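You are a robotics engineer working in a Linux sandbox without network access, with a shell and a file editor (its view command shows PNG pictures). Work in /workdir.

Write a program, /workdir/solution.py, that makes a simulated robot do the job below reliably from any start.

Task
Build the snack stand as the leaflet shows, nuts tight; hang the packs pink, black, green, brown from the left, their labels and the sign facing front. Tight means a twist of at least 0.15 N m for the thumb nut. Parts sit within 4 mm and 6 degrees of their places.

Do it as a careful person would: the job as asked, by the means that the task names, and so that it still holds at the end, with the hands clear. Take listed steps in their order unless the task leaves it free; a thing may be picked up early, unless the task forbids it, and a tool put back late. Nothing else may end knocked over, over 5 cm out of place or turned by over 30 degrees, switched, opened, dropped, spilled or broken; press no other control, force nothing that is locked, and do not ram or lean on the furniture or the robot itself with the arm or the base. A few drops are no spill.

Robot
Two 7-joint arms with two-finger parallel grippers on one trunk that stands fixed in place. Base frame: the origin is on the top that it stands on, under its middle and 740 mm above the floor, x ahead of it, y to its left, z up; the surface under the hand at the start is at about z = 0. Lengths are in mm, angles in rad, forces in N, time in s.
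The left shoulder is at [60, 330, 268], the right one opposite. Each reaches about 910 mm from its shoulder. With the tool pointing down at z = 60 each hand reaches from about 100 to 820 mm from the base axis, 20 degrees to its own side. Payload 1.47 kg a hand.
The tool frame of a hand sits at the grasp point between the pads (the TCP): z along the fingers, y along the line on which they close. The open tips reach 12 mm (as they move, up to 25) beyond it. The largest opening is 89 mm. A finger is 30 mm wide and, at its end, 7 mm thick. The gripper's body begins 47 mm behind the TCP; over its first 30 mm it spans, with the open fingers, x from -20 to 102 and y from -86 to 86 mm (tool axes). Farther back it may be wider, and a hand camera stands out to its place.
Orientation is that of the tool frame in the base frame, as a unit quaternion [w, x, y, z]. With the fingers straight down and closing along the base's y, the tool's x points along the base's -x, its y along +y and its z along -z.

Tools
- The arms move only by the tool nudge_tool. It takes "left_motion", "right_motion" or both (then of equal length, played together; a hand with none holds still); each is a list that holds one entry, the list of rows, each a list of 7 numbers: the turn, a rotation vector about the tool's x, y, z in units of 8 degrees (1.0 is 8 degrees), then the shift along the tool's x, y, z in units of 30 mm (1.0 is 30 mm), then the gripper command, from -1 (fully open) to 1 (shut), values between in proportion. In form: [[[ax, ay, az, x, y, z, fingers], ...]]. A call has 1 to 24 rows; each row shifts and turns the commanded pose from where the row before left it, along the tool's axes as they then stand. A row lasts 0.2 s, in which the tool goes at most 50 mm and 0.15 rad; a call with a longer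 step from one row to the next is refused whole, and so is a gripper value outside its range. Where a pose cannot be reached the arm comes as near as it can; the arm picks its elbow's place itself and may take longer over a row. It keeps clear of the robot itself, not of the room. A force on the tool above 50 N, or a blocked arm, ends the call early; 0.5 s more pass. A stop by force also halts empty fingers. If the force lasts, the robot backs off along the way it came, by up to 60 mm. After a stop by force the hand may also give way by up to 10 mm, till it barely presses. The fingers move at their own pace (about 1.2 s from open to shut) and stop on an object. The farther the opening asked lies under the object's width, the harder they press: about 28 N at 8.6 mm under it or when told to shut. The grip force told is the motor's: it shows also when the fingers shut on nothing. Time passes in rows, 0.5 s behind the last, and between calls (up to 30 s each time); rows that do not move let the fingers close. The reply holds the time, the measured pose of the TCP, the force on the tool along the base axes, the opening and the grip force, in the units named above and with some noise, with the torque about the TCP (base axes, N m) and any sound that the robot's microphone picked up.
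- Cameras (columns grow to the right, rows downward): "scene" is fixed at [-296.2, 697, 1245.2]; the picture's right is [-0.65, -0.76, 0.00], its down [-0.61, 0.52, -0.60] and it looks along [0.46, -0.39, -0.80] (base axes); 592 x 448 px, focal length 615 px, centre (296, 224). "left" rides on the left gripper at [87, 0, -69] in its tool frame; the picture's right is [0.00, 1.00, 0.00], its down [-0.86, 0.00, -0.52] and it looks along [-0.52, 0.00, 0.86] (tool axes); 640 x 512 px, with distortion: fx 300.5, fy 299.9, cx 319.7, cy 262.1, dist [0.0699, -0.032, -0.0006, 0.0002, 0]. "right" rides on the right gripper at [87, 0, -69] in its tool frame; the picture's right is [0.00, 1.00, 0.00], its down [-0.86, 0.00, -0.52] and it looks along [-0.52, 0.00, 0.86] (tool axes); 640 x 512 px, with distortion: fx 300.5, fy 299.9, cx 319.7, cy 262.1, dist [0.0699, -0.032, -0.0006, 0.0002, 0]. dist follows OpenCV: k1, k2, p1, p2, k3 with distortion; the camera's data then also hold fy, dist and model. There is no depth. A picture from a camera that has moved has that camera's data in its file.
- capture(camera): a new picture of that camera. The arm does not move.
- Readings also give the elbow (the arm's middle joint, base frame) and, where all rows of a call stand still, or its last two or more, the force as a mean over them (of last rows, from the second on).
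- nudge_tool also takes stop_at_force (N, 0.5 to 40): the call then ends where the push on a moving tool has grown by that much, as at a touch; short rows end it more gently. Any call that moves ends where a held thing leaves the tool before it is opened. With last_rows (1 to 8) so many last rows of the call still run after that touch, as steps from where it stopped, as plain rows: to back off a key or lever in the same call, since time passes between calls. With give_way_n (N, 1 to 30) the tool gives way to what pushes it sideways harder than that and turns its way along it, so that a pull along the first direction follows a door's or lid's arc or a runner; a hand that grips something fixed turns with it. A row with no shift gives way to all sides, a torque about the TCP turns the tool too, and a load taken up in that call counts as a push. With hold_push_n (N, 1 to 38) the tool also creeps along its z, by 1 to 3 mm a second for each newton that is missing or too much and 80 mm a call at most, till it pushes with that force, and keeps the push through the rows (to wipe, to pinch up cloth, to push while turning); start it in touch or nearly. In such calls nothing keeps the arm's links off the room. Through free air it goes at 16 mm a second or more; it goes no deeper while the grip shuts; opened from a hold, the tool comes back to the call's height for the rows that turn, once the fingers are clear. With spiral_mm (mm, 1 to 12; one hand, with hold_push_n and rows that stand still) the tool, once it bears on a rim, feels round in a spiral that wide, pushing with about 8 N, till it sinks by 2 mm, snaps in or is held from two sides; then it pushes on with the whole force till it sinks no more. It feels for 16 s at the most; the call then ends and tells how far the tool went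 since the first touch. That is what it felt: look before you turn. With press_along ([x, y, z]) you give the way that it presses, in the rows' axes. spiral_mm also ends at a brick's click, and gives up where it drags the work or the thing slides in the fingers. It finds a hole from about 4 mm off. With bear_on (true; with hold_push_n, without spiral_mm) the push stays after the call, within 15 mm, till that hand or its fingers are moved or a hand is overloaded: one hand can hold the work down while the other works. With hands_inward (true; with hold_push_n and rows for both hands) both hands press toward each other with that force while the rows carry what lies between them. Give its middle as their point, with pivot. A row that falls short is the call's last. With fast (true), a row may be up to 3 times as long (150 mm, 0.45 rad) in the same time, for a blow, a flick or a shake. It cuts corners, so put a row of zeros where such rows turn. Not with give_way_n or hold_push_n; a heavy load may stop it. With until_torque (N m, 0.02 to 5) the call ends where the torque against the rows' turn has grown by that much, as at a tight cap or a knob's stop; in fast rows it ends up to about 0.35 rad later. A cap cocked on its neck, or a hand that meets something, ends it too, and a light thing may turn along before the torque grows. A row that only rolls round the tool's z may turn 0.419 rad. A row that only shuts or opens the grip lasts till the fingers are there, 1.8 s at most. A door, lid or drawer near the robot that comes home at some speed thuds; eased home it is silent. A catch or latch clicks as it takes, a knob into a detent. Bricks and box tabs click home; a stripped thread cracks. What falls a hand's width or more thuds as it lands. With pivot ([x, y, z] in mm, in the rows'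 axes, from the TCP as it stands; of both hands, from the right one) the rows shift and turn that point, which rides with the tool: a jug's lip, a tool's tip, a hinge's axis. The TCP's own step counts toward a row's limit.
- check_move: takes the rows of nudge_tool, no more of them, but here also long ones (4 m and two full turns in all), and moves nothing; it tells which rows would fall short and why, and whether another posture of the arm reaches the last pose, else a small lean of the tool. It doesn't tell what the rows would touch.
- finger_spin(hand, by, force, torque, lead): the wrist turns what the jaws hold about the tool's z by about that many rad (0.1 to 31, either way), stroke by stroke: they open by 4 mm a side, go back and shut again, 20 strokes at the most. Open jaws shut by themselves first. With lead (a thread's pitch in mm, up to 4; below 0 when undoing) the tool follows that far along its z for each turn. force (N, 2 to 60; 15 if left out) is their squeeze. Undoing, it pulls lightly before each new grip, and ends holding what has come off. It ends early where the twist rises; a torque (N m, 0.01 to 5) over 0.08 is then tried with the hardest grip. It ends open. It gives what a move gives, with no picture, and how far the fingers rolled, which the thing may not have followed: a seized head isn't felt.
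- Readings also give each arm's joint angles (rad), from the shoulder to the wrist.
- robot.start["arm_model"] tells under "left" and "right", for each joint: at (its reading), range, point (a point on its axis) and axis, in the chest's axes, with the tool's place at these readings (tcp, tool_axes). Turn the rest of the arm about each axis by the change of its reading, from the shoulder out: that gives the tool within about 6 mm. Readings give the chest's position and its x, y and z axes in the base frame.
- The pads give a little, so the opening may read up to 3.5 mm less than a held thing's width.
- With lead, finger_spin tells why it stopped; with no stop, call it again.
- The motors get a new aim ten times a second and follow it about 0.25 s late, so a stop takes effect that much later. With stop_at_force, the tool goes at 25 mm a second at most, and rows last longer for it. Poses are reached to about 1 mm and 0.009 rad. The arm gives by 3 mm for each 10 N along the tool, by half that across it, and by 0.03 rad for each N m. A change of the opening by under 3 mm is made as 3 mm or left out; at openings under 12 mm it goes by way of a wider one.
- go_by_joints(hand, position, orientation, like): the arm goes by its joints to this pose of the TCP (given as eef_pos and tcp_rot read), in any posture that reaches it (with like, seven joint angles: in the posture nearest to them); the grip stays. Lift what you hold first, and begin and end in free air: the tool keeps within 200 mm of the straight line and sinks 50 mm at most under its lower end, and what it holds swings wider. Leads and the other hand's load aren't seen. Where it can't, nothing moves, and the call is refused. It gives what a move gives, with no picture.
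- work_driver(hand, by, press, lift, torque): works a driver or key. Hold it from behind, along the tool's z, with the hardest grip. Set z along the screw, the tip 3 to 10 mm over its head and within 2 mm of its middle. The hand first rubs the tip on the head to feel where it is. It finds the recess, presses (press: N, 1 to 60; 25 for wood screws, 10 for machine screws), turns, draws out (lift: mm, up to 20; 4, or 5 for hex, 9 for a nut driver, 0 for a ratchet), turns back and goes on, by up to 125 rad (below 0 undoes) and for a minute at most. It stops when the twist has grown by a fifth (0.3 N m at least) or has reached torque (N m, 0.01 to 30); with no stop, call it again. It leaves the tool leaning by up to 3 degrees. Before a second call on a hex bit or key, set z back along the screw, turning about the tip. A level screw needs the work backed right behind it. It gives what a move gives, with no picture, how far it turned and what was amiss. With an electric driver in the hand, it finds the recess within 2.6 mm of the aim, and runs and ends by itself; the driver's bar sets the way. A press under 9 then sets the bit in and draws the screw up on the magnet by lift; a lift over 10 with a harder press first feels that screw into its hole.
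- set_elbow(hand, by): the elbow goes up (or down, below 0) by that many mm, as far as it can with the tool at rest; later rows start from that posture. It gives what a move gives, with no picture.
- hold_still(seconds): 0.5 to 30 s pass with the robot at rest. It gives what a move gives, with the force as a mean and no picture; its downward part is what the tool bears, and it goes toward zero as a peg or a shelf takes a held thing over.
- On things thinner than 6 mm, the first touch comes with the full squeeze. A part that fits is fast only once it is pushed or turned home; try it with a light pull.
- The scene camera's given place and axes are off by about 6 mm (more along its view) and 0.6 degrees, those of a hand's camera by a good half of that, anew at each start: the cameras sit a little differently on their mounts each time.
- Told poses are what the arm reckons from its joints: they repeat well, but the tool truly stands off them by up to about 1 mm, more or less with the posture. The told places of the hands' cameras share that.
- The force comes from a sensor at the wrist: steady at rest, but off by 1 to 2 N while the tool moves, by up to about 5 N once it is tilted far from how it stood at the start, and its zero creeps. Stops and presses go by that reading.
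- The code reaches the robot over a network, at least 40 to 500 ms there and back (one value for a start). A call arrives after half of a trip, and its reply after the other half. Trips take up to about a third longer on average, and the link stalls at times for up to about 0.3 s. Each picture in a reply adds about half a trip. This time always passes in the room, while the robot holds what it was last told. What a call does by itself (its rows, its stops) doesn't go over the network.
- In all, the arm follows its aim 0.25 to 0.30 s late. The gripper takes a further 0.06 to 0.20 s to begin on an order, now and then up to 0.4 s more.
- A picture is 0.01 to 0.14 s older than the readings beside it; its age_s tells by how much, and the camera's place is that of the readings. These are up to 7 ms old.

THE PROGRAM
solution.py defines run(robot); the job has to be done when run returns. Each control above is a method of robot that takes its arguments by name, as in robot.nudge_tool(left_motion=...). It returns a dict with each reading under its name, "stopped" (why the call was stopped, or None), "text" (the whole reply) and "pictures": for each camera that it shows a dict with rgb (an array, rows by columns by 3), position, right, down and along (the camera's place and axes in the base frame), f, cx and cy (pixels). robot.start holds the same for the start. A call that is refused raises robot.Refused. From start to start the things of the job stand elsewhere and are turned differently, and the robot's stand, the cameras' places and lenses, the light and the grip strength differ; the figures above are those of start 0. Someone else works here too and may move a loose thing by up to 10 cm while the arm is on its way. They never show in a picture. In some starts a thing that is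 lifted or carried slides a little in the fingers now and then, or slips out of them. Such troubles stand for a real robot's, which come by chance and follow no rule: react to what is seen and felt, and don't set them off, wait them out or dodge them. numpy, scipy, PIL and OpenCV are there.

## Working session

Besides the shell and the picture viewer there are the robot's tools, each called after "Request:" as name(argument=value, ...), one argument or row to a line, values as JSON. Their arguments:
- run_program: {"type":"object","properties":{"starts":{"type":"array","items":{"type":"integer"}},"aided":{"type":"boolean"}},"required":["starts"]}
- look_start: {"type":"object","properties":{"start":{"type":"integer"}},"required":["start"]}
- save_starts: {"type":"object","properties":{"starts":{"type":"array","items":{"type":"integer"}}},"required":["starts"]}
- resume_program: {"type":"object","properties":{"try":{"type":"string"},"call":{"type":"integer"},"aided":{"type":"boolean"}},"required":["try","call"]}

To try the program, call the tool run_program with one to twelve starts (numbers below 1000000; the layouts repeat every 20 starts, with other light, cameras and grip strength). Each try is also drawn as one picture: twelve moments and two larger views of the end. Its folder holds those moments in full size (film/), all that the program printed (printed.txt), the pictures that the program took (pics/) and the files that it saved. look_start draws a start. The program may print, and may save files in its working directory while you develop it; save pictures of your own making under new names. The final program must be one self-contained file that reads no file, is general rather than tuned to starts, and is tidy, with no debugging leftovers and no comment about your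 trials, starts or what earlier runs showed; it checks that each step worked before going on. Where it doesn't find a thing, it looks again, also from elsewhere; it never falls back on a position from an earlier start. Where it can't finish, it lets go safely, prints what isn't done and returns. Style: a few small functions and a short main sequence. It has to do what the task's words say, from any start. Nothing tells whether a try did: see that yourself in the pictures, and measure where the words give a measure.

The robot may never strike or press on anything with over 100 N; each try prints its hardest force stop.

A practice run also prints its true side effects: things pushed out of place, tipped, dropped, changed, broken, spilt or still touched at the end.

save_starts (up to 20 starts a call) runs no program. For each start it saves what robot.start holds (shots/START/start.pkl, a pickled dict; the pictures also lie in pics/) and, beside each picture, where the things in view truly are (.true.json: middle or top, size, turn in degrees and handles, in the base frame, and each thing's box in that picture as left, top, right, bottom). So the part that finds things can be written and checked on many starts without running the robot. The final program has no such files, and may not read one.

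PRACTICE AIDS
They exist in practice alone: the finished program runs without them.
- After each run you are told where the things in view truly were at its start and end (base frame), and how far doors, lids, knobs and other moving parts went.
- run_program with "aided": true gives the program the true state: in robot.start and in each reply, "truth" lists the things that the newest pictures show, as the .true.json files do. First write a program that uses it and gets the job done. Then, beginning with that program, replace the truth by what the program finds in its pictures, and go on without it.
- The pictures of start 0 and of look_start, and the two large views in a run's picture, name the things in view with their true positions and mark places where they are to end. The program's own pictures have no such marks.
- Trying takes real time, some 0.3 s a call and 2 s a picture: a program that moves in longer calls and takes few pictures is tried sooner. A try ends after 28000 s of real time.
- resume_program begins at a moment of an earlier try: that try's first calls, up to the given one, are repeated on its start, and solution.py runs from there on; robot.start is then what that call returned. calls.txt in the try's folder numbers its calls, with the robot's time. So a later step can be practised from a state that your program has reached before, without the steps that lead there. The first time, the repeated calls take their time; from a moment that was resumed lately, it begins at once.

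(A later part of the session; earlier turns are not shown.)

```bash
cd /workdir; wc -l src/*.py; cat src/a_geom.py src/b_cam.py src/c_world.py
```

```text
   69 src/a_geom.py
  165 src/b_cam.py
  211 src/c_world.py
  235 src/d_arm.py
   63 src/dev0.py
  117 src/e_fit.py
   35 src/f_parts.py
   83 src/g_find.py
  184 src/h_hands.py
  190 src/i_job.py
  205 src/j_small.py
   89 src/k_main.py
   24 src/kin0.py
   77 src/zdev.py
 1747 total
import contextlib
import itertools

import cv2
import numpy as np
from numpy.linalg import inv
from scipy.optimize import least_squares
from scipy.spatial import ConvexHull
from scipy.spatial.distance import cdist
from scipy.spatial.transform import Rotation

X, Y, Z = np.eye(3)


# ---------------------------------------------------------------- poses (4 x 4, mm)

def frame(rot=np.eye(3), at=(0, 0, 0)):
    pose = np.eye(4)
    pose[:3, :3], pose[:3, 3] = rot, at
    return pose


def shift(x=0.0, y=0.0, z=0.0):
    return frame(at=(x, y, z))


def turn(axis, degrees):
    return frame(Rotation.from_rotvec(np.radians(degrees) * np.asarray(axis, float)).as_matrix())


def twist(six):
    """The pose for a shift (mm) and a rotation vector (degrees)."""
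    return frame(Rotation.from_rotvec(np.radians(six[3:6])).as_matrix(), six[:3])


def untwist(pose):
    return np.r_[pose[:3, 3], np.degrees(Rotation.from_matrix(pose[:3, :3]).as_rotvec())]


def apply(pose, points):
    return np.asarray(points, float) @ pose[:3, :3].T + pose[:3, 3]


def flat(at, yaw=0.0):
    return frame(at=at) @ turn(Z, yaw)


def yaw_of(pose):
    return np.degrees(np.arctan2(pose[1, 0], pose[0, 0]))


def unit(vector):
    return vector / np.maximum(np.linalg.norm(vector, axis=-1, keepdims=True), 1e-9)


def norm(vector):
    return np.linalg.norm(vector, axis=-1)


def wrap(degrees):
    return (degrees + 180) % 360 - 180


DOWN = turn(Y, 180)


def pointing(at, yaw=0.0, pitch=0.0, roll=0.0):
    """A tool pose. At 0, 0, 0 it points down, with its camera on the robot's side."""
    return flat(at, yaw) @ DOWN @ turn(Y, pitch) @ turn(X, roll)


# ---------------------------------------------------------------- pictures

MOUNT = frame(Rotation.from_euler("ZXY", [90, -31.12, 0], degrees=True).as_matrix(), (86.7, 0, -69.2))


def tip_reach(opening):
    """How far the fingertips lie beyond the TCP."""
    return np.sqrt(55 ** 2 - (opening / 2 - 8.9) ** 2) - 30


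class Picture:
    """A picture of a hand camera, with the lens and the place of the hand."""

    def __init__(self, data, tcp, opening, mount, screens=()):
        self.rgb = np.ascontiguousarray(data["rgb"], np.uint8)
        left, _, right = np.linalg.svd(np.c_[data["right"], data["down"], data["along"]])
        self.tool = frame(left @ right @ MOUNT[:3, :3].T, tcp)
        self.pose = self.tool @ mount
        self.opening = opening
        self.focal = np.array([data["f"], data.get("fy", data["f"])])
        self.centre = np.array([data["cx"], data["cy"]])
        self.dist = np.array(data.get("dist", np.zeros(5)), float)
        some = self.rgb.reshape(-1, 3)[::7].astype(np.float32)
        grey = some[(np.ptp(some, axis=1) < 0.3 * some.max(1)) & (np.abs(some.max(1) - 142) < 73)]
        self.even = self.rgb / (np.median(grey, 0) if len(grey) > 500 else np.float32(135))
        self.masks, self.screens = {}, [(None, self.tool, finger_solids(opening)), *screens]

    def distort(self, plane):
        k1, k2, p1, p2, k3 = self.dist
        x, y = plane[..., 0], plane[..., 1]
        r2 = np.minimum(x * x + y * y, 2.2)
        gain = 1 + r2 * (k1 + r2 * (k2 + r2 * k3))
        return np.stack([x * gain + 2 * p1 * x * y + p2 * (r2 + 2 * x * x),
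                         y * gain + p1 * (r2 + 2 * y * y) + 2 * p2 * x * y], -1)

    def pixels(self, points):
        local = (np.asarray(points, float) - self.pose[:3, 3]) @ self.pose[:3, :3]
        return self.distort(local[..., :2] / np.maximum(local[..., 2:], 1.0)) * self.focal + self.centre

    def local_rays(self, pixels):
        seen = (np.asarray(pixels, float) - self.centre) / self.focal
        plane = seen.copy()
        for _ in range(6):
            plane += seen - self.distort(plane)
        return unit(np.concatenate([plane, np.ones_like(plane[..., :1])], -1))

    def rays(self, pixels):
        return self.local_rays(pixels) @ self.pose[:3, :3].T

    def at_height(self, pixels, z):
        rays = self.rays(pixels)
        return self.pose[:3, 3] + rays * (z - self.pose[2, 3]) / np.minimum(rays[..., 2:], -1e-3)


def sample(image, pixels):
    """The image's values (last axis: its channels) between its pixels."""
    spots = np.asarray(pixels, np.float32).reshape(len(pixels), -1, 2)
    values = cv2.remap(image, spots, None, cv2.INTER_LINEAR, borderMode=cv2.BORDER_REPLICATE)
    return values.reshape(*np.shape(pixels)[:-1], -1)


def find_edges(image, pixels, normals, reach, tint=None):
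    """Where the tint (or any colour) changes most steeply along each normal: the offsets (px) and the steps' heights."""
    offsets = np.arange(-reach - 1.5, reach + 1.51, 0.5)
    along = normals[:, ::-1] * [-1, 1]
    profile = sum(sample(image, (pixels + side * along)[:, None] + offsets[:, None] * normals[:, None])
                  for side in (-1, 0, 1)) / 3
    slope = (profile[:, :-4] + profile[:, 1:-3] - profile[:, 3:-1] - profile[:, 4:]) / 1.3
    slope = 2.5 * norm(slope) if tint is None else slope @ np.asarray(tint, float)
    offsets, rows = offsets[2:-2], np.arange(len(pixels))
    best = (np.tanh(slope) * np.exp(-0.5 * (offsets / reach) ** 2)).argmax(1)
    for _ in range(3):
        best = np.clip(best, 1, len(offsets) - 2)
        before, peak, after = (slope[rows, best + step] for step in (-1, 0, 1))
        found = offsets[best] + 0.5 * np.clip(0.5 * (before - after) / np.minimum(before - 2 * peak + after, -1e-6), -1, 1)
        best = best + np.argmax([before, peak, after], 0) - 1
    return found, peak


# ---------------------------------------------------------------- calibration of a hand camera

FINGER_EDGES = (  # from, to (x, y from the pad, z from the tip), outward, number of points
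    ((15.5, 3, -1.9), (15.4, 6, -1.8), Z, 4),
    ((16.4, 6.3, -1.9), (16.6, 6.4, -17.8), Y, 10),
    ((8.5, 13.3, -18.2), (8.4, 13.55, -38.5), Y, 12),
    ((11.3, 0.73, -0.8), (-11.7, 0.63, -1.2), -Y, 10),
    ((-13.9, 0.64, -4), (-14.3, 0.6, -34.1), -Y, 12),
)


def finger_outline(picture):
    """Points on the fingers' outline (base frame) with their normals in the picture."""
    points, normals = [], []
    for start, end, outward, count in FINGER_EDGES:
        for mirror in ((1, 1, 1), (1, -1, 1)):
            line = (np.linspace(start, end, count) + (0, picture.opening / 2, tip_reach(picture.opening))) * mirror
            pixels = picture.pixels(apply(picture.tool, line))
            normal = unit(pixels[-1] - pixels[0])[::-1] * [-1, 1]
            away = picture.pixels(apply(picture.tool, line[0] + outward * mirror)) - pixels[0]
            points.append(apply(picture.tool, line))
            normals.append(np.tile(normal * np.sign(normal @ away), (count, 1)))
    return np.vstack(points), np.vstack(normals)


def shared_spots(pictures):
    """Rays (camera axes) to spots that two of the pictures share: first, second, ray, ray."""
    sift, found, pairs = cv2.SIFT_create(2000, contrastThreshold=0.02, enable_precise_upscale=True), [], []
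    for picture in pictures:
        spots, codes = sift.detectAndCompute(cv2.cvtColor(picture.rgb, cv2.COLOR_RGB2GRAY), None)
        found.append((picture.local_rays([spot.pt for spot in spots]), codes))
    for i, j in itertools.combinations(range(len(pictures)), 2):
        one, two = pictures[i].pose, pictures[j].pose
        for best, second in cv2.BFMatcher().knnMatch(found[i][1], found[j][1], 2):
            if best.distance < 0.7 * second.distance:
                a, b = found[i][0][best.queryIdx], found[j][0][best.trainIdx]
                system, gap = np.c_[one[:3, :3] @ a, -two[:3, :3] @ b], two[:3, 3] - one[:3, 3]
                depths = np.linalg.lstsq(system, gap, rcond=None)[0]
                if norm(system @ depths - gap) < 14 and 150 < depths.min() and depths.max() < 800:
                    pairs.append(np.r_[i, j, a, b])
    return np.reshape(pairs, (-1, 8))


def calibrate(finger_pictures, scene_pictures):
    """The camera's place on the hand, from the fingers' outline and from spots seen out of several poses."""
    spots = shared_spots(scene_pictures)
    first, second = spots[:, 0].astype(int), spots[:, 1].astype(int)
    tools = np.array([picture.tool for picture in scene_pictures])

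    def mount_all(error):
        for picture in finger_pictures + scene_pictures:
            picture.pose = picture.tool @ MOUNT @ twist(error)

    def contrast(error):
        mount_all(error)
        total = 0.0
        for picture, (points, normals) in zip(finger_pictures, outlines):
            outer, inner = (sample(picture.even, picture.pixels(points) + side * normals).mean(1) for side in (2, -2))
            total += np.clip(outer - inner, -0.3, 0.3).sum()
        return total

    def misfit(error):
        mount_all(error)
        edges = [(((picture.pixels(points) - target) * normals).sum(1) + error[6]) * weight
                 for picture, (points, normals), (target, weight) in zip(finger_pictures, outlines, targets)]
        poses = tools @ MOUNT @ twist(error)
        a = np.einsum("nij,nj->ni", poses[first, :3, :3], spots[:, 2:5])
        b = np.einsum("nij,nj->ni", poses[second, :3, :3], spots[:, 5:8])
        gap = unit(poses[first, :3, 3] - poses[second, :3, 3])
        skew = (np.cross(a, b) * gap).sum(1) / np.hypot(norm(np.cross(a, gap)), norm(np.cross(b, gap)))
        return np.concatenate(edges + [300 * skew, error / [20, 20, 20, 2, 2, 2, 3]])

    outlines = [finger_outline(picture) for picture in finger_pictures]
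    steps = np.arange(-9, 9.1, 1.5)
    error = max((np.r_[x, y, 2 * z, 0, 0, 0, 0] for x in steps for y in steps for z in steps[3:-3]), key=contrast)
    for reach in (5, 3, 2):
        mount_all(error)
        targets = []
        for picture, (points, normals) in zip(finger_pictures, outlines):
            offsets, step = find_edges(picture.even, picture.pixels(points), normals, reach, (-1.5, -1.5, -1.5))
            targets.append((picture.pixels(points) + offsets[:, None] * normals, np.clip(step, 0, 1)))
        error = least_squares(misfit, error, loss="cauchy", f_scale=reach / 4).x
    mount_all(error)
    return MOUNT @ twist(error)


# ---------------------------------------------------------------- solids and clearance

class Solid:
    """A convex body: its corners, the planes of its faces and its edges."""

    def __init__(self, corners):
        self.corners = np.array(corners, float)
        hull = ConvexHull(self.corners)
        planes, face = np.unique(hull.equations.round(4), axis=0, return_inverse=True)
        pairs = [(i, j) for i, others in enumerate(hull.neighbors) for j in others if face[i] < face[j]]
        self.normals, self.offsets = planes[:, :3], planes[:, 3]
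        self.edges = self.corners[[np.intersect1d(*hull.simplices[[i, j]]) for i, j in pairs]]
        self.edge_faces, self.middle = face[np.array(pairs)], self.corners.mean(0)
        self.radius = norm(self.corners - self.middle).max()

    def entry(self, eye, points):
        """How far along the way from the eye to each point the ray enters the body (1: at the point; inf: never)."""
        height, rate = self.normals @ eye + self.offsets, (points - eye) @ self.normals.T
        crossing = -height / np.where(np.abs(rate) < 1e-9, 1e-9, rate)
        enter, leave = np.where(rate < 0, crossing, 0).max(1), np.where(rate >= 0, crossing, np.inf).min(1)
        return np.where(enter < leave, enter, np.inf)

    def outline(self, eye, spacing):
        """Points about so far apart on the body's outline as the eye sees it, and the outward direction at each."""
        front = (self.normals @ eye + self.offsets > 0)[self.edge_faces]
        edges = self.edges[front[:, 0] != front[:, 1]]
        way = edges[:, 1] - edges[:, 0]
        ends = np.r_[0, np.cumsum(norm(np.cross(way, unit(edges.mean(1) - eye))))]
        count = max(10, int(ends[-1] / spacing))
        index, part = np.divmod(np.interp((np.arange(count) + 0.5) * ends[-1] / count, ends, np.arange(len(ends))), 1)
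        index = index.astype(int)
        points = edges[index, 0] + way[index] * part[:, None]
        outward = unit(np.cross(way[index], points - eye))
        return points, outward * np.sign(((points - self.middle) * outward).sum(1, keepdims=True))


def box(x0, x1, y0, y1, z0, z1):
    return Solid(list(itertools.product((x0, x1), (y0, y1), (z0, z1))))


def rod(start, end, radius, sides=20):
    axis = unit(np.subtract(end, start))
    across = unit(np.cross(axis, X if abs(axis[0]) < 0.7 else Y))
    angles = np.linspace(0, 2 * np.pi, sides, endpoint=False)[:, None]
    ring = radius * (np.cos(angles) * across + np.sin(angles) * np.cross(axis, across))
    return Solid(np.vstack([ring + start, ring + end]))


def lid(solid):
    """The top of a box."""
    low, high = solid.corners.min(0), solid.corners.max(0)
    return box(low[0], high[0], low[1], high[1], high[2], high[2] + 0.1)


def disc(x, y, z, radius):
    return rod((x, y, z - 0.1), (x, y, z), radius)


def joined(*solids):
    return Solid(np.vstack([solid.corners for solid in solids]))


def mirrored(*solids, flip=(1, -1, 1)):
    return [*solids] + [Solid(solid.corners * flip) for solid in solids]


def finger_solids(opening):
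    """The fingers, their links and the gripper's body, in the tool frame."""
    gap, tip = opening / 2, tip_reach(opening)
    root = box(-15, 15, gap + 3, gap + 20, tip - 52, tip - 39)
    return [box(-38, 38, -60, 60, -150, -66)] + mirrored(
        box(-16, 16, gap, gap + 7, tip - 39, tip), box(-11, 11, gap + 7, gap + 13.5, tip - 50, tip - 13),
        joined(root, box(-15, 15, gap + 12, gap + 34, tip - 69, tip - 55)), joined(root, box(-15, 15, 12, 44, -90, -70)))


def hand_balls(opening):
    """The gripper and its camera as balls (x, y, z, radius) in the tool frame."""
    gap, tip = opening / 2, tip_reach(opening)
    swing = np.arcsin((gap - 8.9) / 55)
    side = [(x, gap + y, tip - z, 1.0) for x in (-15, -7.5, 0, 7.5, 15) for y in (1, 6) for z in (1, 7, 14, 24, 37)]
    side += [(x, gap + 9.5, tip - z, 4.0) for x in (-7, 7) for z in (16, 26, 36)]
    side += [(x, gap + y, tip - z, 9.0) for x in (-8, 8) for y, z in ((12, 46), (19, 54), (26, 62))]
    side += [(0, 35 + length * np.sin(swing + lead), length * np.cos(swing + lead) - 92, 7.0)
             for length, lead in ((51, 0.2), (51, 0.42), (39, 0.42))]
    side += [(x, y, -59, 13.0) for x in (-9, 21) for y in (14, 40)]
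    side += [(5, 25, -85, 30.0), (2, 18, -120, 38.0), (93, 4, -80, 21.0), (-44, 10, -92, 17.0), (-44, 10, -110, 17.0)]
    middle = [(0, 0, -150, 46.0), (68, 0, -100, 12.0), (50, 0, -115, 12.0)]
    return np.array(side + [(x, -y, z, r) for x, y, z, r in side] + middle)


def placed(pose, balls):
    return np.c_[apply(pose, balls[:, :3]), balls[:, 3]]


def solids_of(shape):
    return [solid for _, solids in shape for solid in solids]


class Thing:
    """Something in the room: its shape (paints with their solids) and where it rests, or else how hands hold it."""

    def __init__(self, name, shape, pose=None):
        self.name, self.shape, self.rest, self.grips, self.fitted = name, shape, pose, {}, False
        self.solids = solids_of(shape)
        self.bounds = np.array([(solid.corners.min(0), solid.corners.max(0)) for solid in self.solids])

    @property
    def pose(self):
        return next((arm.aim @ grip for arm, grip in self.grips.items()), self.rest)

    def balls(self):
        """Points (radius 0) spread through its solids' boxes."""
        return np.array([point for low, high in self.bounds for point in itertools.product(
            *(np.linspace(a, b, int((b - a) / 14) + 2) for a, b in zip(low, high)), [0.0])])

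    def distance(self, points, reach=110.0):
        """How far the points lie from its solids' boxes, up to the reach."""
        local = (self.pose[:3, :3].T @ (points.reshape(-1, 3) - self.pose[:3, 3]).T).astype(np.float32)
        low, high = self.bounds.astype(np.float32).transpose(1, 2, 0)[..., None]
        near = ((local > low.min(1) - reach) & (local < high.max(1) + reach)).all(0)
        local, gaps = np.compress(near, local, 1)[:, None], np.full(len(near), reach)
        outside = np.maximum(low - local, local - high)
        gaps[near] = (np.sqrt((np.maximum(outside, 0) ** 2).sum(0)) + np.minimum(outside.max(0), 0)).min(0)
        return gaps.reshape(points.shape[:-1])


def clearance(room, balls, ignore=()):
    """The gap between each ball and the nearest of the things that rest in the room."""
    return np.min([thing.distance(balls[..., :3]) for thing in room
                   if thing.rest is not None and not thing.grips and thing not in ignore], 0) - balls[..., 3]


# ---------------------------------------------------------------- arm kinematics

def stages(start, end, step, angle=7.0):
    """How many steps of at most so many mm and degrees lead from start to end."""
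    change = untwist(inv(start) @ end)
    return int(max(1, np.ceil(norm(change[:3]) / step), np.ceil(norm(change[3:]) / angle)))


def between(start, end, count):
    """So many poses along the straight way from start (left out) to end."""
    spin, way = untwist(inv(start) @ end)[3:], end[:3, 3] - start[:3, 3]
    return [frame(at=way * k / count) @ start @ twist(np.r_[0, 0, 0, spin * k / count]) for k in range(1, count + 1)]


class Chain:
    """The joints of one arm. All methods work on many postures at once."""

    def __init__(self, model, chest):
        self.zero, self.limits = np.array(model["at"]), np.array(model["range"])
        self.limits[3] += (0.8, -0.06)  # a stretched or a fully folded elbow would swing out sideways
        self.points, self.axes = apply(chest, model["point"]), unit(np.array(model["axis"]) @ chest[:3, :3].T)
        left, _, right = np.linalg.svd(np.array(model["tool_axes"]).T)
        self.tool = chest @ frame(left @ right, model["tcp"])

    def forward(self, joints):
        """The tool's poses and the joints' points and axes."""
        rot, at, points, axes = np.tile(np.eye(3), (len(joints), 1, 1)), np.zeros((len(joints), 3)), [], []
        for point, axis, angles in zip(self.points, self.axes, (joints - self.zero).T[..., None, None]):
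            points.append(rot @ point + at)
            axes.append(rot @ axis)
            cross = np.cross(np.eye(3), axis)
            rot = rot @ (np.eye(3) + np.sin(angles) * cross + (1 - np.cos(angles)) * (cross @ cross))
            at = points[-1] - rot @ point
        poses = np.tile(np.eye(4), (len(joints), 1, 1))
        poses[:, :3, :3], poses[:, :3, 3] = rot, at
        return poses @ self.tool, np.stack(points, 1), np.stack(axes, 1)

    def solve(self, pose, joints, steps=8, weights=np.ones(7)):
        """The postures nearest to these that reach the pose, and which of them got there."""
        joints = np.array(joints, float)
        for _ in range(steps):
            tools, points, axes = self.forward(joints)
            error = np.c_[(pose[:3, 3] - tools[:, :3, 3]) / 300,
                          Rotation.from_matrix(pose[:3, :3] @ tools[:, :3, :3].transpose(0, 2, 1)).as_rotvec()]
            if np.abs(error).max() < 2e-3:
                break
            slope = np.concatenate([np.cross(axes, tools[:, None, :3, 3] - points) / 300, axes], 2) * weights[:, None]
            change = (slope @ np.linalg.solve(slope.transpose(0, 2, 1) @ slope + 1e-3 * np.eye(6), error[..., None]))
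            joints += change[..., 0] * weights / np.maximum(1, np.abs(change).max(1) / 0.5)
        return joints, np.abs(error).max(1) < 4e-3

    def slack(self, joints):
        return np.minimum(joints - self.limits[:, 0], self.limits[:, 1] - joints).min(-1)

    def postures(self, pose):
        """Different postures for one pose, within the joints' ranges."""
        way = pose[:3, 3] - 150 * pose[:3, 2] - self.points[0]
        heading = np.arctan2(way[1], way[0]) * np.sign(self.axes[0, 2])
        seeds = [(heading + swing, -0.3, -swing, 2.1, wrist, 1.3, 0)
                 for swing in (0, -0.25, 0.25, -0.5, 0.5, -0.8, 0.8, -1.1, 1.1) for wrist in (0, -1.2, 1.2)]
        joints, reached = self.solve(pose, seeds, 30, np.array([0.15, 1, 1, 1, 1, 1, 1]))
        joints[:, ::2] = np.radians(wrap(np.degrees(joints[:, ::2])))
        joints = joints[reached & (self.slack(joints) > 0.03) & (np.abs(joints[:, 4]) < 2.2) & (joints[:, 5] > 0)]
        return joints[np.unique(np.round(joints / 0.15), axis=0, return_index=True)[1]]

    def balls(self, joints, hand):
        """Balls for the shoulder's housing (first), the upper arm (next four), the forearm and wrist (seven) and the hand."""
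        tools, points, axes = self.forward(joints)
        shoulder, top, elbow, wrist, flange = (points[:, k] for k in (1, 2, 3, 4, 6))
        root = wrist + axes[:, 4] * ((elbow - wrist) * axes[:, 4]).sum(1, keepdims=True)
        links = [(shoulder - 75 * np.sign(self.points[0, 1]) * axes[:, 1], 58)]
        links += [(shoulder + (top - shoulder) * part, 58) for part in (0.35, 0.65, 0.9)] + [(elbow, 68)]
        links += [(root + (wrist - root) * part, radius) for part, radius in ((0.15, 52), (0.35, 48), (0.55, 46), (0.78, 50))]
        links += [(wrist, 58), (flange + 80 * -tools[:, :3, 2], 50), (flange + 30 * -tools[:, :3, 2], 44)]
        arm = np.stack([np.c_[centre, np.full(len(joints), radius)] for centre, radius in links], 1)
        centres = np.einsum("nij,kj->nki", tools[:, :3, :3], hand[:, :3]) + tools[:, None, :3, 3]
        return np.concatenate([arm, np.dstack([centres, np.tile(hand[:, 3], (len(joints), 1))])], 1)
```

```bash
cd /workdir; cat src/d_arm.py src/e_fit.py
```

```text
# ---------------------------------------------------------------- moving the arms

class Failed(Exception):
    """A step did not work out."""


class Arm:
    """One arm with its gripper and its camera."""

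    def __init__(self, robot, side, reading, room):
        self.robot, self.side, self.reading, self.room = robot, side, reading, room
        self.chain = Chain(reading["arm_model"][side], frame(np.array(reading["chest axes"]).T, reading["chest position"]))
        self.aim, self.asked = self.pose, self.width
        self.mount, self.other, self.narrowest = MOUNT, None, -np.inf

    @property
    def pose(self):
        w, x, y, z = self.reading[self.side + "_tcp_rot"]
        return frame(Rotation.from_quat([x, y, z, w]).as_matrix(), self.reading[self.side + "_eef_pos"])

    @property
    def here(self):
        """The pose as measured in place and as asked in turn: the wrist's small error of turn outlasts straight moves."""
        return frame(self.aim[:3, :3], self.pose[:3, 3])

    @property
    def joints(self):
        return np.array(self.reading[self.side + "_joint angles"])

    @property
    def width(self):
        return self.reading[self.side + "_grip_width"]

    @property
    def force(self):
        return np.array(self.reading[self.side + "_ft_force"])

    @property
    def torque(self):
        return np.array(self.reading[self.side + "_wrist_torque"])

    def call(self, control, **arguments):
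        """Runs a control of the robot and tells why it stopped, if it did."""
        self.reading.update(getattr(self.robot, control)(**arguments))
        return self.reading["stopped"]

    def feel(self):
        """Notices when the hand has lost what it held."""
        if self.width < self.narrowest:
            self.narrowest = -np.inf
            for thing in (thing for thing in self.room if self in thing.grips):
                thing.rest = thing.pose
                del thing.grips[self]
            raise Failed(f"it slipped from the {self.side} hand")

    def capture(self):
        screens = [(thing, thing.pose, thing.solids) for thing in self.room if thing.pose is not None and thing.shape[0][0]]
        screens.append((None, self.other.pose, finger_solids(self.other.width)))
        data = self.robot.capture(camera=self.side)["pictures"][self.side]
        return Picture(data, self.pose[:3, 3], self.width, self.mount, screens)

    def move(self, pose, step=30.0, **options):
        return move({self: pose}, step, **options)

    def grip(self, opening):
        play({self: [(self.aim, opening)]})

    def balls(self):
        """The hand and what it holds, in the tool frame."""
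        return np.vstack([placed(thing.grips[self], thing.balls()) for thing in self.room if self in thing.grips]
                         + [hand_balls(self.width)])

    def gaps(self, joints):
        """The clearance of each posture to the room, the other arm and the arm's own column and shoulder."""
        balls = self.chain.balls(joints, self.balls())
        other = self.other.chain.balls(self.other.joints[None], self.other.balls())[0]
        other = other[(other[:, 3] > 5) | (np.arange(len(other)) % 5 == 0)]
        own, far = (np.array([(*arm.chain.points[0][:2], z, radius) for z in range(0, 271, 30)])
                    for arm, radius in ((self, 77), (self.other, 62)))
        housing = norm(balls[:, 9:, :3] - balls[:, :1, :3]) - balls[:, 9:, 3] - balls[:, :1, 3]
        gaps = np.minimum(clearance(self.room, balls).min(1), housing.min(1))
        for mine, theirs in ((balls, np.vstack([other, far]) + (0, 0, 0, 15)), (balls[:, 9:], own)):
            apart = cdist(mine[..., :3].reshape(-1, 3), theirs[:, :3]) - theirs[:, 3]
            gaps = np.minimum(gaps, (apart.min(1).reshape(len(joints), -1) - mine[..., 3]).min(1))
        return gaps

    def choices(self, pose, then=(), least_slack=0.04):
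        """Postures for the pose, best first, from which the straight moves to the next poses work too."""
        start = joints = self.chain.postures(pose)
        if not len(start):
            return start
        good, slack = self.gaps(start) > 3, self.chain.slack(start)
        for before, after in zip((pose, *then), then):
            for point in between(before, after, stages(before, after, 30.0)):
                joints, reached = self.chain.solve(point, joints)
                slack, good = np.minimum(slack, self.chain.slack(joints)), good & reached
            good &= clearance(self.room, self.chain.balls(joints, np.zeros((0, 4)))).min(1) > 3
        cost = (np.abs(start[:, 2]) + 0.3 * np.abs(start[:, 4]) + 0.25 * np.abs(start - self.joints).sum(1)
                + 8 * np.maximum(0, 0.3 - slack))
        order = np.argsort(cost)
        return start[order[(good & (slack > least_slack))[order]]]

    def is_clear(self, start, end, margin, upright):
        """Whether the straight way in joint space is free, and keeps the tool's lean where that is asked."""
        way = np.linspace(start, end, int(np.abs(end - start).max() / 0.05) + 3)
        tools = self.chain.forward(way)[0]
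        leans = np.degrees(np.arccos(np.clip(-tools[:, 2, 2], -1, 1)))
        if upright and leans.max() > leans[[0, -1]].max() + 20:
            return False
        from_ends = np.minimum(norm(tools[:, :3, 3] - tools[0, :3, 3]), norm(tools[:, :3, 3] - tools[-1, :3, 3]))
        needed = np.minimum(margin, self.gaps(way[[0, -1]]).min() - 1.5 + 0.15 * from_ends)
        return all((self.gaps(way[k::4]) >= needed[k::4]).all() for k in (2, 0, 1, 3) if k < len(way))

    def raised(self, joints):
        """Some free postures like this one with the hand higher."""
        pose, found = self.chain.forward(joints[None])[0][0], []
        for height in range(60, 301, 60):
            (joints,), (reached,) = self.chain.solve(shift(z=height) @ pose, [joints])
            if not reached or self.chain.slack(joints) < 0.02:
                break
            found += [joints] if self.gaps(joints[None])[0] > 5 else []
        return found

    def route(self, goal, margin, upright):
        """Postures that lead to the goal through free air, or None. Ways are grown from both ends till two of them meet."""
        def clear(start, end):
            return self.is_clear(start, end, margin, upright)

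        outward = [[self.joints]] + [[self.joints, up] for up in self.raised(self.joints) if clear(self.joints, up)]
        inward = [[goal]] + [[up, goal] for up in self.raised(goal) if clear(up, goal)]
        for i, j in sorted(np.ndindex(len(outward), len(inward)), key=sum):
            if clear(outward[i][-1], inward[j][0]):
                return outward[i][1:] + inward[j]
        dice = np.random.default_rng(0)
        for spread in np.linspace(0.2, 1, 200):
            first, last = (ways[dice.integers(len(ways))] for ways in (outward, inward))
            via = first[-1] + dice.uniform() * (last[0] - first[-1])
            pose = frame(at=dice.normal(0, 110 * spread, 3)) @ self.chain.forward(via[None])[0][0]
            (via,), (reached,) = self.chain.solve(pose, [via + dice.normal(0, 0.4 * spread, 7)])
            if reached and self.chain.slack(via) > 0.1 and self.gaps(via[None])[0] > margin:
                there, onward = clear(first[-1], via), clear(via, last[0])
                if there and onward:
                    return first[1:] + [via] + last
                outward += [first + [via]] * there
                inward += [[via] + last] * onward
        return None

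    def swing(self, goal, pose=None):
        """Goes to a posture by the joints, in legs short enough for the robot to accept them."""
        start = self.joints
        tools, span = self.chain.forward(np.linspace(start, goal, 9))[0], np.abs(goal - start).max()
        bulge = tools[:, :3, 3] - np.linspace(tools[0, :3, 3], tools[-1, :3, 3], 9)
        if pose is None and span < 0.03:
            return
        if norm(bulge).max() < 130 and tools[:, 2, 3].min() > tools[[0, -1], 2, 3].min() - 30:
            end = tools[-1] if pose is None else pose
            x, y, z, w = map(float, Rotation.from_matrix(end[:3, :3]).as_quat())
            try:
                stopped = self.call("go_by_joints", hand=self.side, position=end[:3, 3].tolist(),
                                    orientation=[w, x, y, z], like=goal.tolist())
            except self.robot.Refused:
                if span < 0.25:
                    raise
            else:
                self.aim = self.pose if stopped else end
                if stopped:
                    raise Failed(stopped)
                return self.feel()
        self.swing((start + goal) / 2)
        self.swing(goal, pose)

    def travel(self, pose, then=(), upright=False):
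        """Goes to the pose through free air, in a posture that suits the moves after it. Tells whether it could."""
        for goal in self.choices(pose, then)[:5]:
            legs = self.route(goal, 15.0, upright)
            if legs:
                try:
                    for leg in legs[:-1]:
                        self.swing(leg)
                    self.swing(goal, pose)
                    return True
                except self.robot.Refused:
                    continue
        return False


def nearest_on(way, pose):
    """The pose on a way of straight pieces that is nearest to this one."""
    found = []
    for start, end in zip(way, way[1:]):
        piece, got = (np.r_[other[:3, 3] - start[:3, 3], untwist(inv(start) @ other)[3:]] for other in (end, pose))
        piece *= np.clip(piece @ got / max(piece @ piece, 1e-6), 0 if found else -20, 1)
        found.append((norm(got - piece), frame(at=piece[:3]) @ start @ twist(np.r_[0, 0, 0, piece[3:]])))
    return min(found, key=lambda entry: entry[0])[1]


def play(motions, **options):
    """Plays each arm's (pose, opening) steps as rows, together. Tells why they stopped, where the options ask for a stop."""
    leader = next(iter(motions))
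    for first in range(0, len(motions[leader]), 24):
        ways, rows = {}, {}
        for arm, steps in motions.items():
            poses, openings = zip(*steps[first:first + 24])
            ways[arm], arm.asked = (arm.aim, *poses), openings[-1]
            changes = np.array([untwist(inv(before) @ after) for before, after in zip(ways[arm], poses)])
            rows[arm.side + "_motion"] = [np.c_[changes[:, 3:] / 8, changes[:, :3] / 30, 1 - np.array(openings) / 44.5].tolist()]
        stopped = leader.call("nudge_tool", **rows, **options)
        for arm, way in ways.items():
            arm.aim = nearest_on(way, arm.pose) if stopped else way[-1]
            off = untwist(inv(arm.aim) @ arm.pose)
            if norm(off[:3]) > 2.5 + 0.5 * norm(arm.force) or norm(off[3:]) > 1.5 + 3 * norm(arm.torque):
                note("re-based", off)
                arm.aim = arm.pose
        for arm in ways:
            arm.feel()
        if stopped and not options:
            raise Failed(stopped)
        if stopped:
            return stopped
    return None


def move(goals, step=30.0, **options):
    """Moves hands straight to their goals, together."""
    count = max(stages(arm.aim, goal, step) for arm, goal in goals.items())
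    return play({arm: [(pose, arm.asked) for pose in between(arm.aim, goal, count)] for arm, goal in goals.items()}, **options)


def viewing(target, distance, yaw, lean=0.0, above=15.0):
    """The tool pose whose camera sees the target clear of the fingers, along a ray that leans so far from the plumb."""
    pose = pointing((0, 0, 0), yaw, 31.1 - above - lean)
    ray = flat((0, 0, 0), yaw)[:3, :3] @ (np.sin(np.radians(lean)), 0, -np.cos(np.radians(lean)))
    return frame(pose[:3, :3], np.asarray(target) - distance * ray - apply(pose, MOUNT[:3, 3]))


# ---------------------------------------------------------------- finding things in pictures

PAINTS = {  # the tint that falls at its outline; its ranges of red / green, blue / green and brightness (the table: 1)
    "red": ((2, -4, 2), (2.3, 30), (0.5, 2.2), (0.15, 1.2)),
    "pink": ((2.5, -5, 2.5), (1.9, 3.3), (1.05, 1.6), (0.35, 1.1)),
    "green": ((-2, 4, -3), (0.2, 0.7), (0.1, 0.6), (0.25, 1.0)),
    "brown": ((0, -1.5, -2.5), (1.35, 1.85), (0.45, 0.75), (0.25, 0.56)),
    "black": ((-1.5, -1.5, -1.5), (0.85, 1.3), (0.72, 1.2), (0.0, 0.33)),
    "dark": ((-1.5, -1.5, -1.5), (0.85, 1.25), (0.75, 1.2), (0.0, 0.6)),
    "teak": ((4, -1, -3), (1.33, 1.7), (0.52, 0.82), (0.5, 1.2)),
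    "pine": ((3, 0, -3), (1.12, 1.32), (0.55, 0.85), (0.6, 1.8)),
    "orange": ((3, -1, -4), (1.45, 2.0), (0.1, 0.52), (0.45, 1.4)),
    "white": ((0, 0, 3), (0.9, 1.1), (0.88, 1.1), (1.28, 3.0)),
    "light": ((1, 1, 1),),
    "any": (None,),
}


def mask_of(picture, paint):
    """Two layers: the pixels of that paint, and those that the fingers and the fitted parts leave free."""
    if paint not in picture.masks:
        smooth = cv2.GaussianBlur(picture.even, (0, 0), 0.8) + 0.01
        values = (smooth[..., 0] / smooth[..., 1], smooth[..., 2] / smooth[..., 1], smooth.mean(2))
        mask = np.all([(low < value) & (value < high) for value, (low, high) in zip(values, PAINTS[paint][1:])], 0)
        free = cv2.copyMakeBorder(np.ones(np.subtract(mask.shape, 2), np.uint8), 1, 1, 1, 1, cv2.BORDER_CONSTANT)
        covers = [apply(picture.tool, solid.corners) for solid in finger_solids(picture.opening)[1:]]
        covers += [apply(pose, solid.corners) for thing, pose, solids in picture.screens if thing and thing.fitted
                   for solid in solids if apply(inv(picture.pose) @ pose, solid.corners)[:, 2].min() > 50]
        for corners in covers:
            hull = cv2.convexHull(picture.pixels(corners).round().astype(np.int32))
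            cv2.fillConvexPoly(free, hull, 0)
            cv2.polylines(free, [hull], True, 0, 5)
        picture.masks[paint] = np.dstack([mask * free, free]).astype(np.float32)
    return picture.masks[paint]


TABLE = np.dstack(np.meshgrid(np.arange(60.0, 680, 2), np.arange(-700.0, 700, 2), indexing="ij"))


def blobs(pictures, paint, heights, lengths, share=0.52):
    """Poses on the table, y along the length, where that share of the pictures has a patch of the paint at such a height.

    Small things may touch each other, so their overlong patches give several poses."""
    plan, small = np.zeros(TABLE.shape[:2], np.uint8), lengths[0] < 40
    for height in heights:
        points = np.dstack([TABLE, np.full(TABLE.shape[:2], height)])
        votes = sum((sample(mask_of(picture, paint), picture.pixels(points)) for picture in pictures), 0 * TABLE)
        plan |= votes[..., 0] > np.maximum(share * votes[..., 1], 0.8)
    plan, found = cv2.morphologyEx(plan, cv2.MORPH_CLOSE, np.ones((3, 3) if small else (9, 9))), []
    for contour in cv2.findContours(plan, cv2.RETR_EXTERNAL, cv2.CHAIN_APPROX_NONE)[0]:
        (x, y), size, angle = cv2.minAreaRect(TABLE[contour[:, 0, 1], contour[:, 0, 0]].astype(np.float32))
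        if lengths[0] < max(size) < lengths[1] * (2.5 if small else 1):
            middle, more = flat((x, y, 0), (angle + 90 * (size[0] > size[1]) + 90) % 180 - 90), int(max(size) / lengths[1])
            found += [middle @ shift(y=k * (max(size) / 2 - 12) / max(more, 1)) for k in range(-more, more + 1)]
    return found


def visible_outline(thing, pose, picture, spacing):
    """For each paint of the thing, the points of its outline (own frame) that show, and their normals in the picture."""
    eye = apply(inv(pose), picture.pose[:3, 3])
    spacing *= max(min(norm(solid.corners - eye).min() for solid in thing.solids), 80) / picture.focal[0]
    for paint, solids in (entry for entry in thing.shape if entry[0]):
        points, outward = (np.vstack(column) for column in zip(*(solid.outline(eye, spacing) for solid in solids)))
        beside, far = points + outward * norm(points - eye)[:, None] / picture.focal[0], norm(points - eye)
        world, pixels = apply(pose, beside), picture.pixels(apply(pose, points))
        rays = unit(world - picture.pose[:3, 3])
        shows = (rays @ picture.pose[:3, 2] > 0.58) & (np.abs(pixels - (320, 256)) < (312, 248)).all(1)
        for solid in thing.solids:
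            shows &= solid.entry(eye, beside) > (1e6 if solid in solids else 1 - 2.5 / far)
        for owner, place, screens in picture.screens if shows.any() else ():
            back = inv(place)
            start = apply(back, picture.pose[:3, 3])
            for solid in () if owner and owner.name == thing.name else screens:
                way = place[:3, :3] @ (solid.middle - start)
                if (rays @ way).max() ** 2 > way @ way - solid.radius ** 2:
                    shows &= solid.entry(start, apply(back, world)) > 1 - 2 / far
        if shows.any():
            yield paint, points[shows], unit(picture.pixels(world[shows]) - pixels[shows])


def fit(thing, prior, pictures, slack, about=np.eye(4), reaches=(6, 4, 2.5, 2), spacing=3.0):
    """The pose near the prior whose outline matches the pictures, and the share of the outline that is then found.

    slack tells how far the prior may be off (mm, degrees), along and about the axes of a frame on the thing."""
    def changed(six):
        return prior @ about @ twist(six) @ inv(about)

    change, score = np.zeros(7), 0.0
    firmness = np.diag(1 / np.r_[slack, 0.3] ** 2)
    for reach in reaches:
        pose, slopes, gaps, weights = changed(change), [], [], []
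        nearby = [changed(change + 0.05 * step) for step in np.eye(7)[:6]]
        for picture in pictures:
            for paint, points, normals in visible_outline(thing, pose, picture, spacing):
                pixels = picture.pixels(apply(pose, points))
                offsets, steps = find_edges(picture.even, pixels, normals, reach, PAINTS[paint][0])
                moved = picture.pixels([apply(other, points) for other in nearby])
                slopes.append(np.c_[((moved - pixels) * normals).sum(2).T / 0.05, np.ones(len(points))])
                gaps.append(offsets + slopes[-1][:, :6] @ change[:6])
                weights.append(np.clip((steps - 0.15) / 0.6, 0, 1))
        if sum(map(len, gaps)) < 8:
            return prior, 0.0
        slopes, gaps, weights = np.vstack(slopes), np.concatenate(gaps), np.concatenate(weights)
        for scale in np.array([1, 0.6, 0.4, 0.3, 0.3]) * reach:
            trust = weights / (1 + ((gaps - slopes @ change) / scale) ** 2) ** 2
            change = np.linalg.solve((slopes.T * trust) @ slopes + firmness, slopes.T @ (trust * gaps))
        score = (weights * np.exp(-0.5 * (gaps - slopes @ change) ** 2)).sum() / (len(gaps) + 8)
    return changed(change), score


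def best_fit(thing, guesses, pictures, slack, about=np.eye(4)):
    """The best of the fits that begin at the guesses."""
    rough = sorted((fit(thing, guess, pictures, slack, about, (10, 6, 3), 6.0) for guess in guesses), key=lambda found: -found[1])
    return max([fit(thing, pose, pictures, slack, about) for pose, _ in rough[:4]] + [(np.eye(4), 0.0)],
               key=lambda found: found[1])
```

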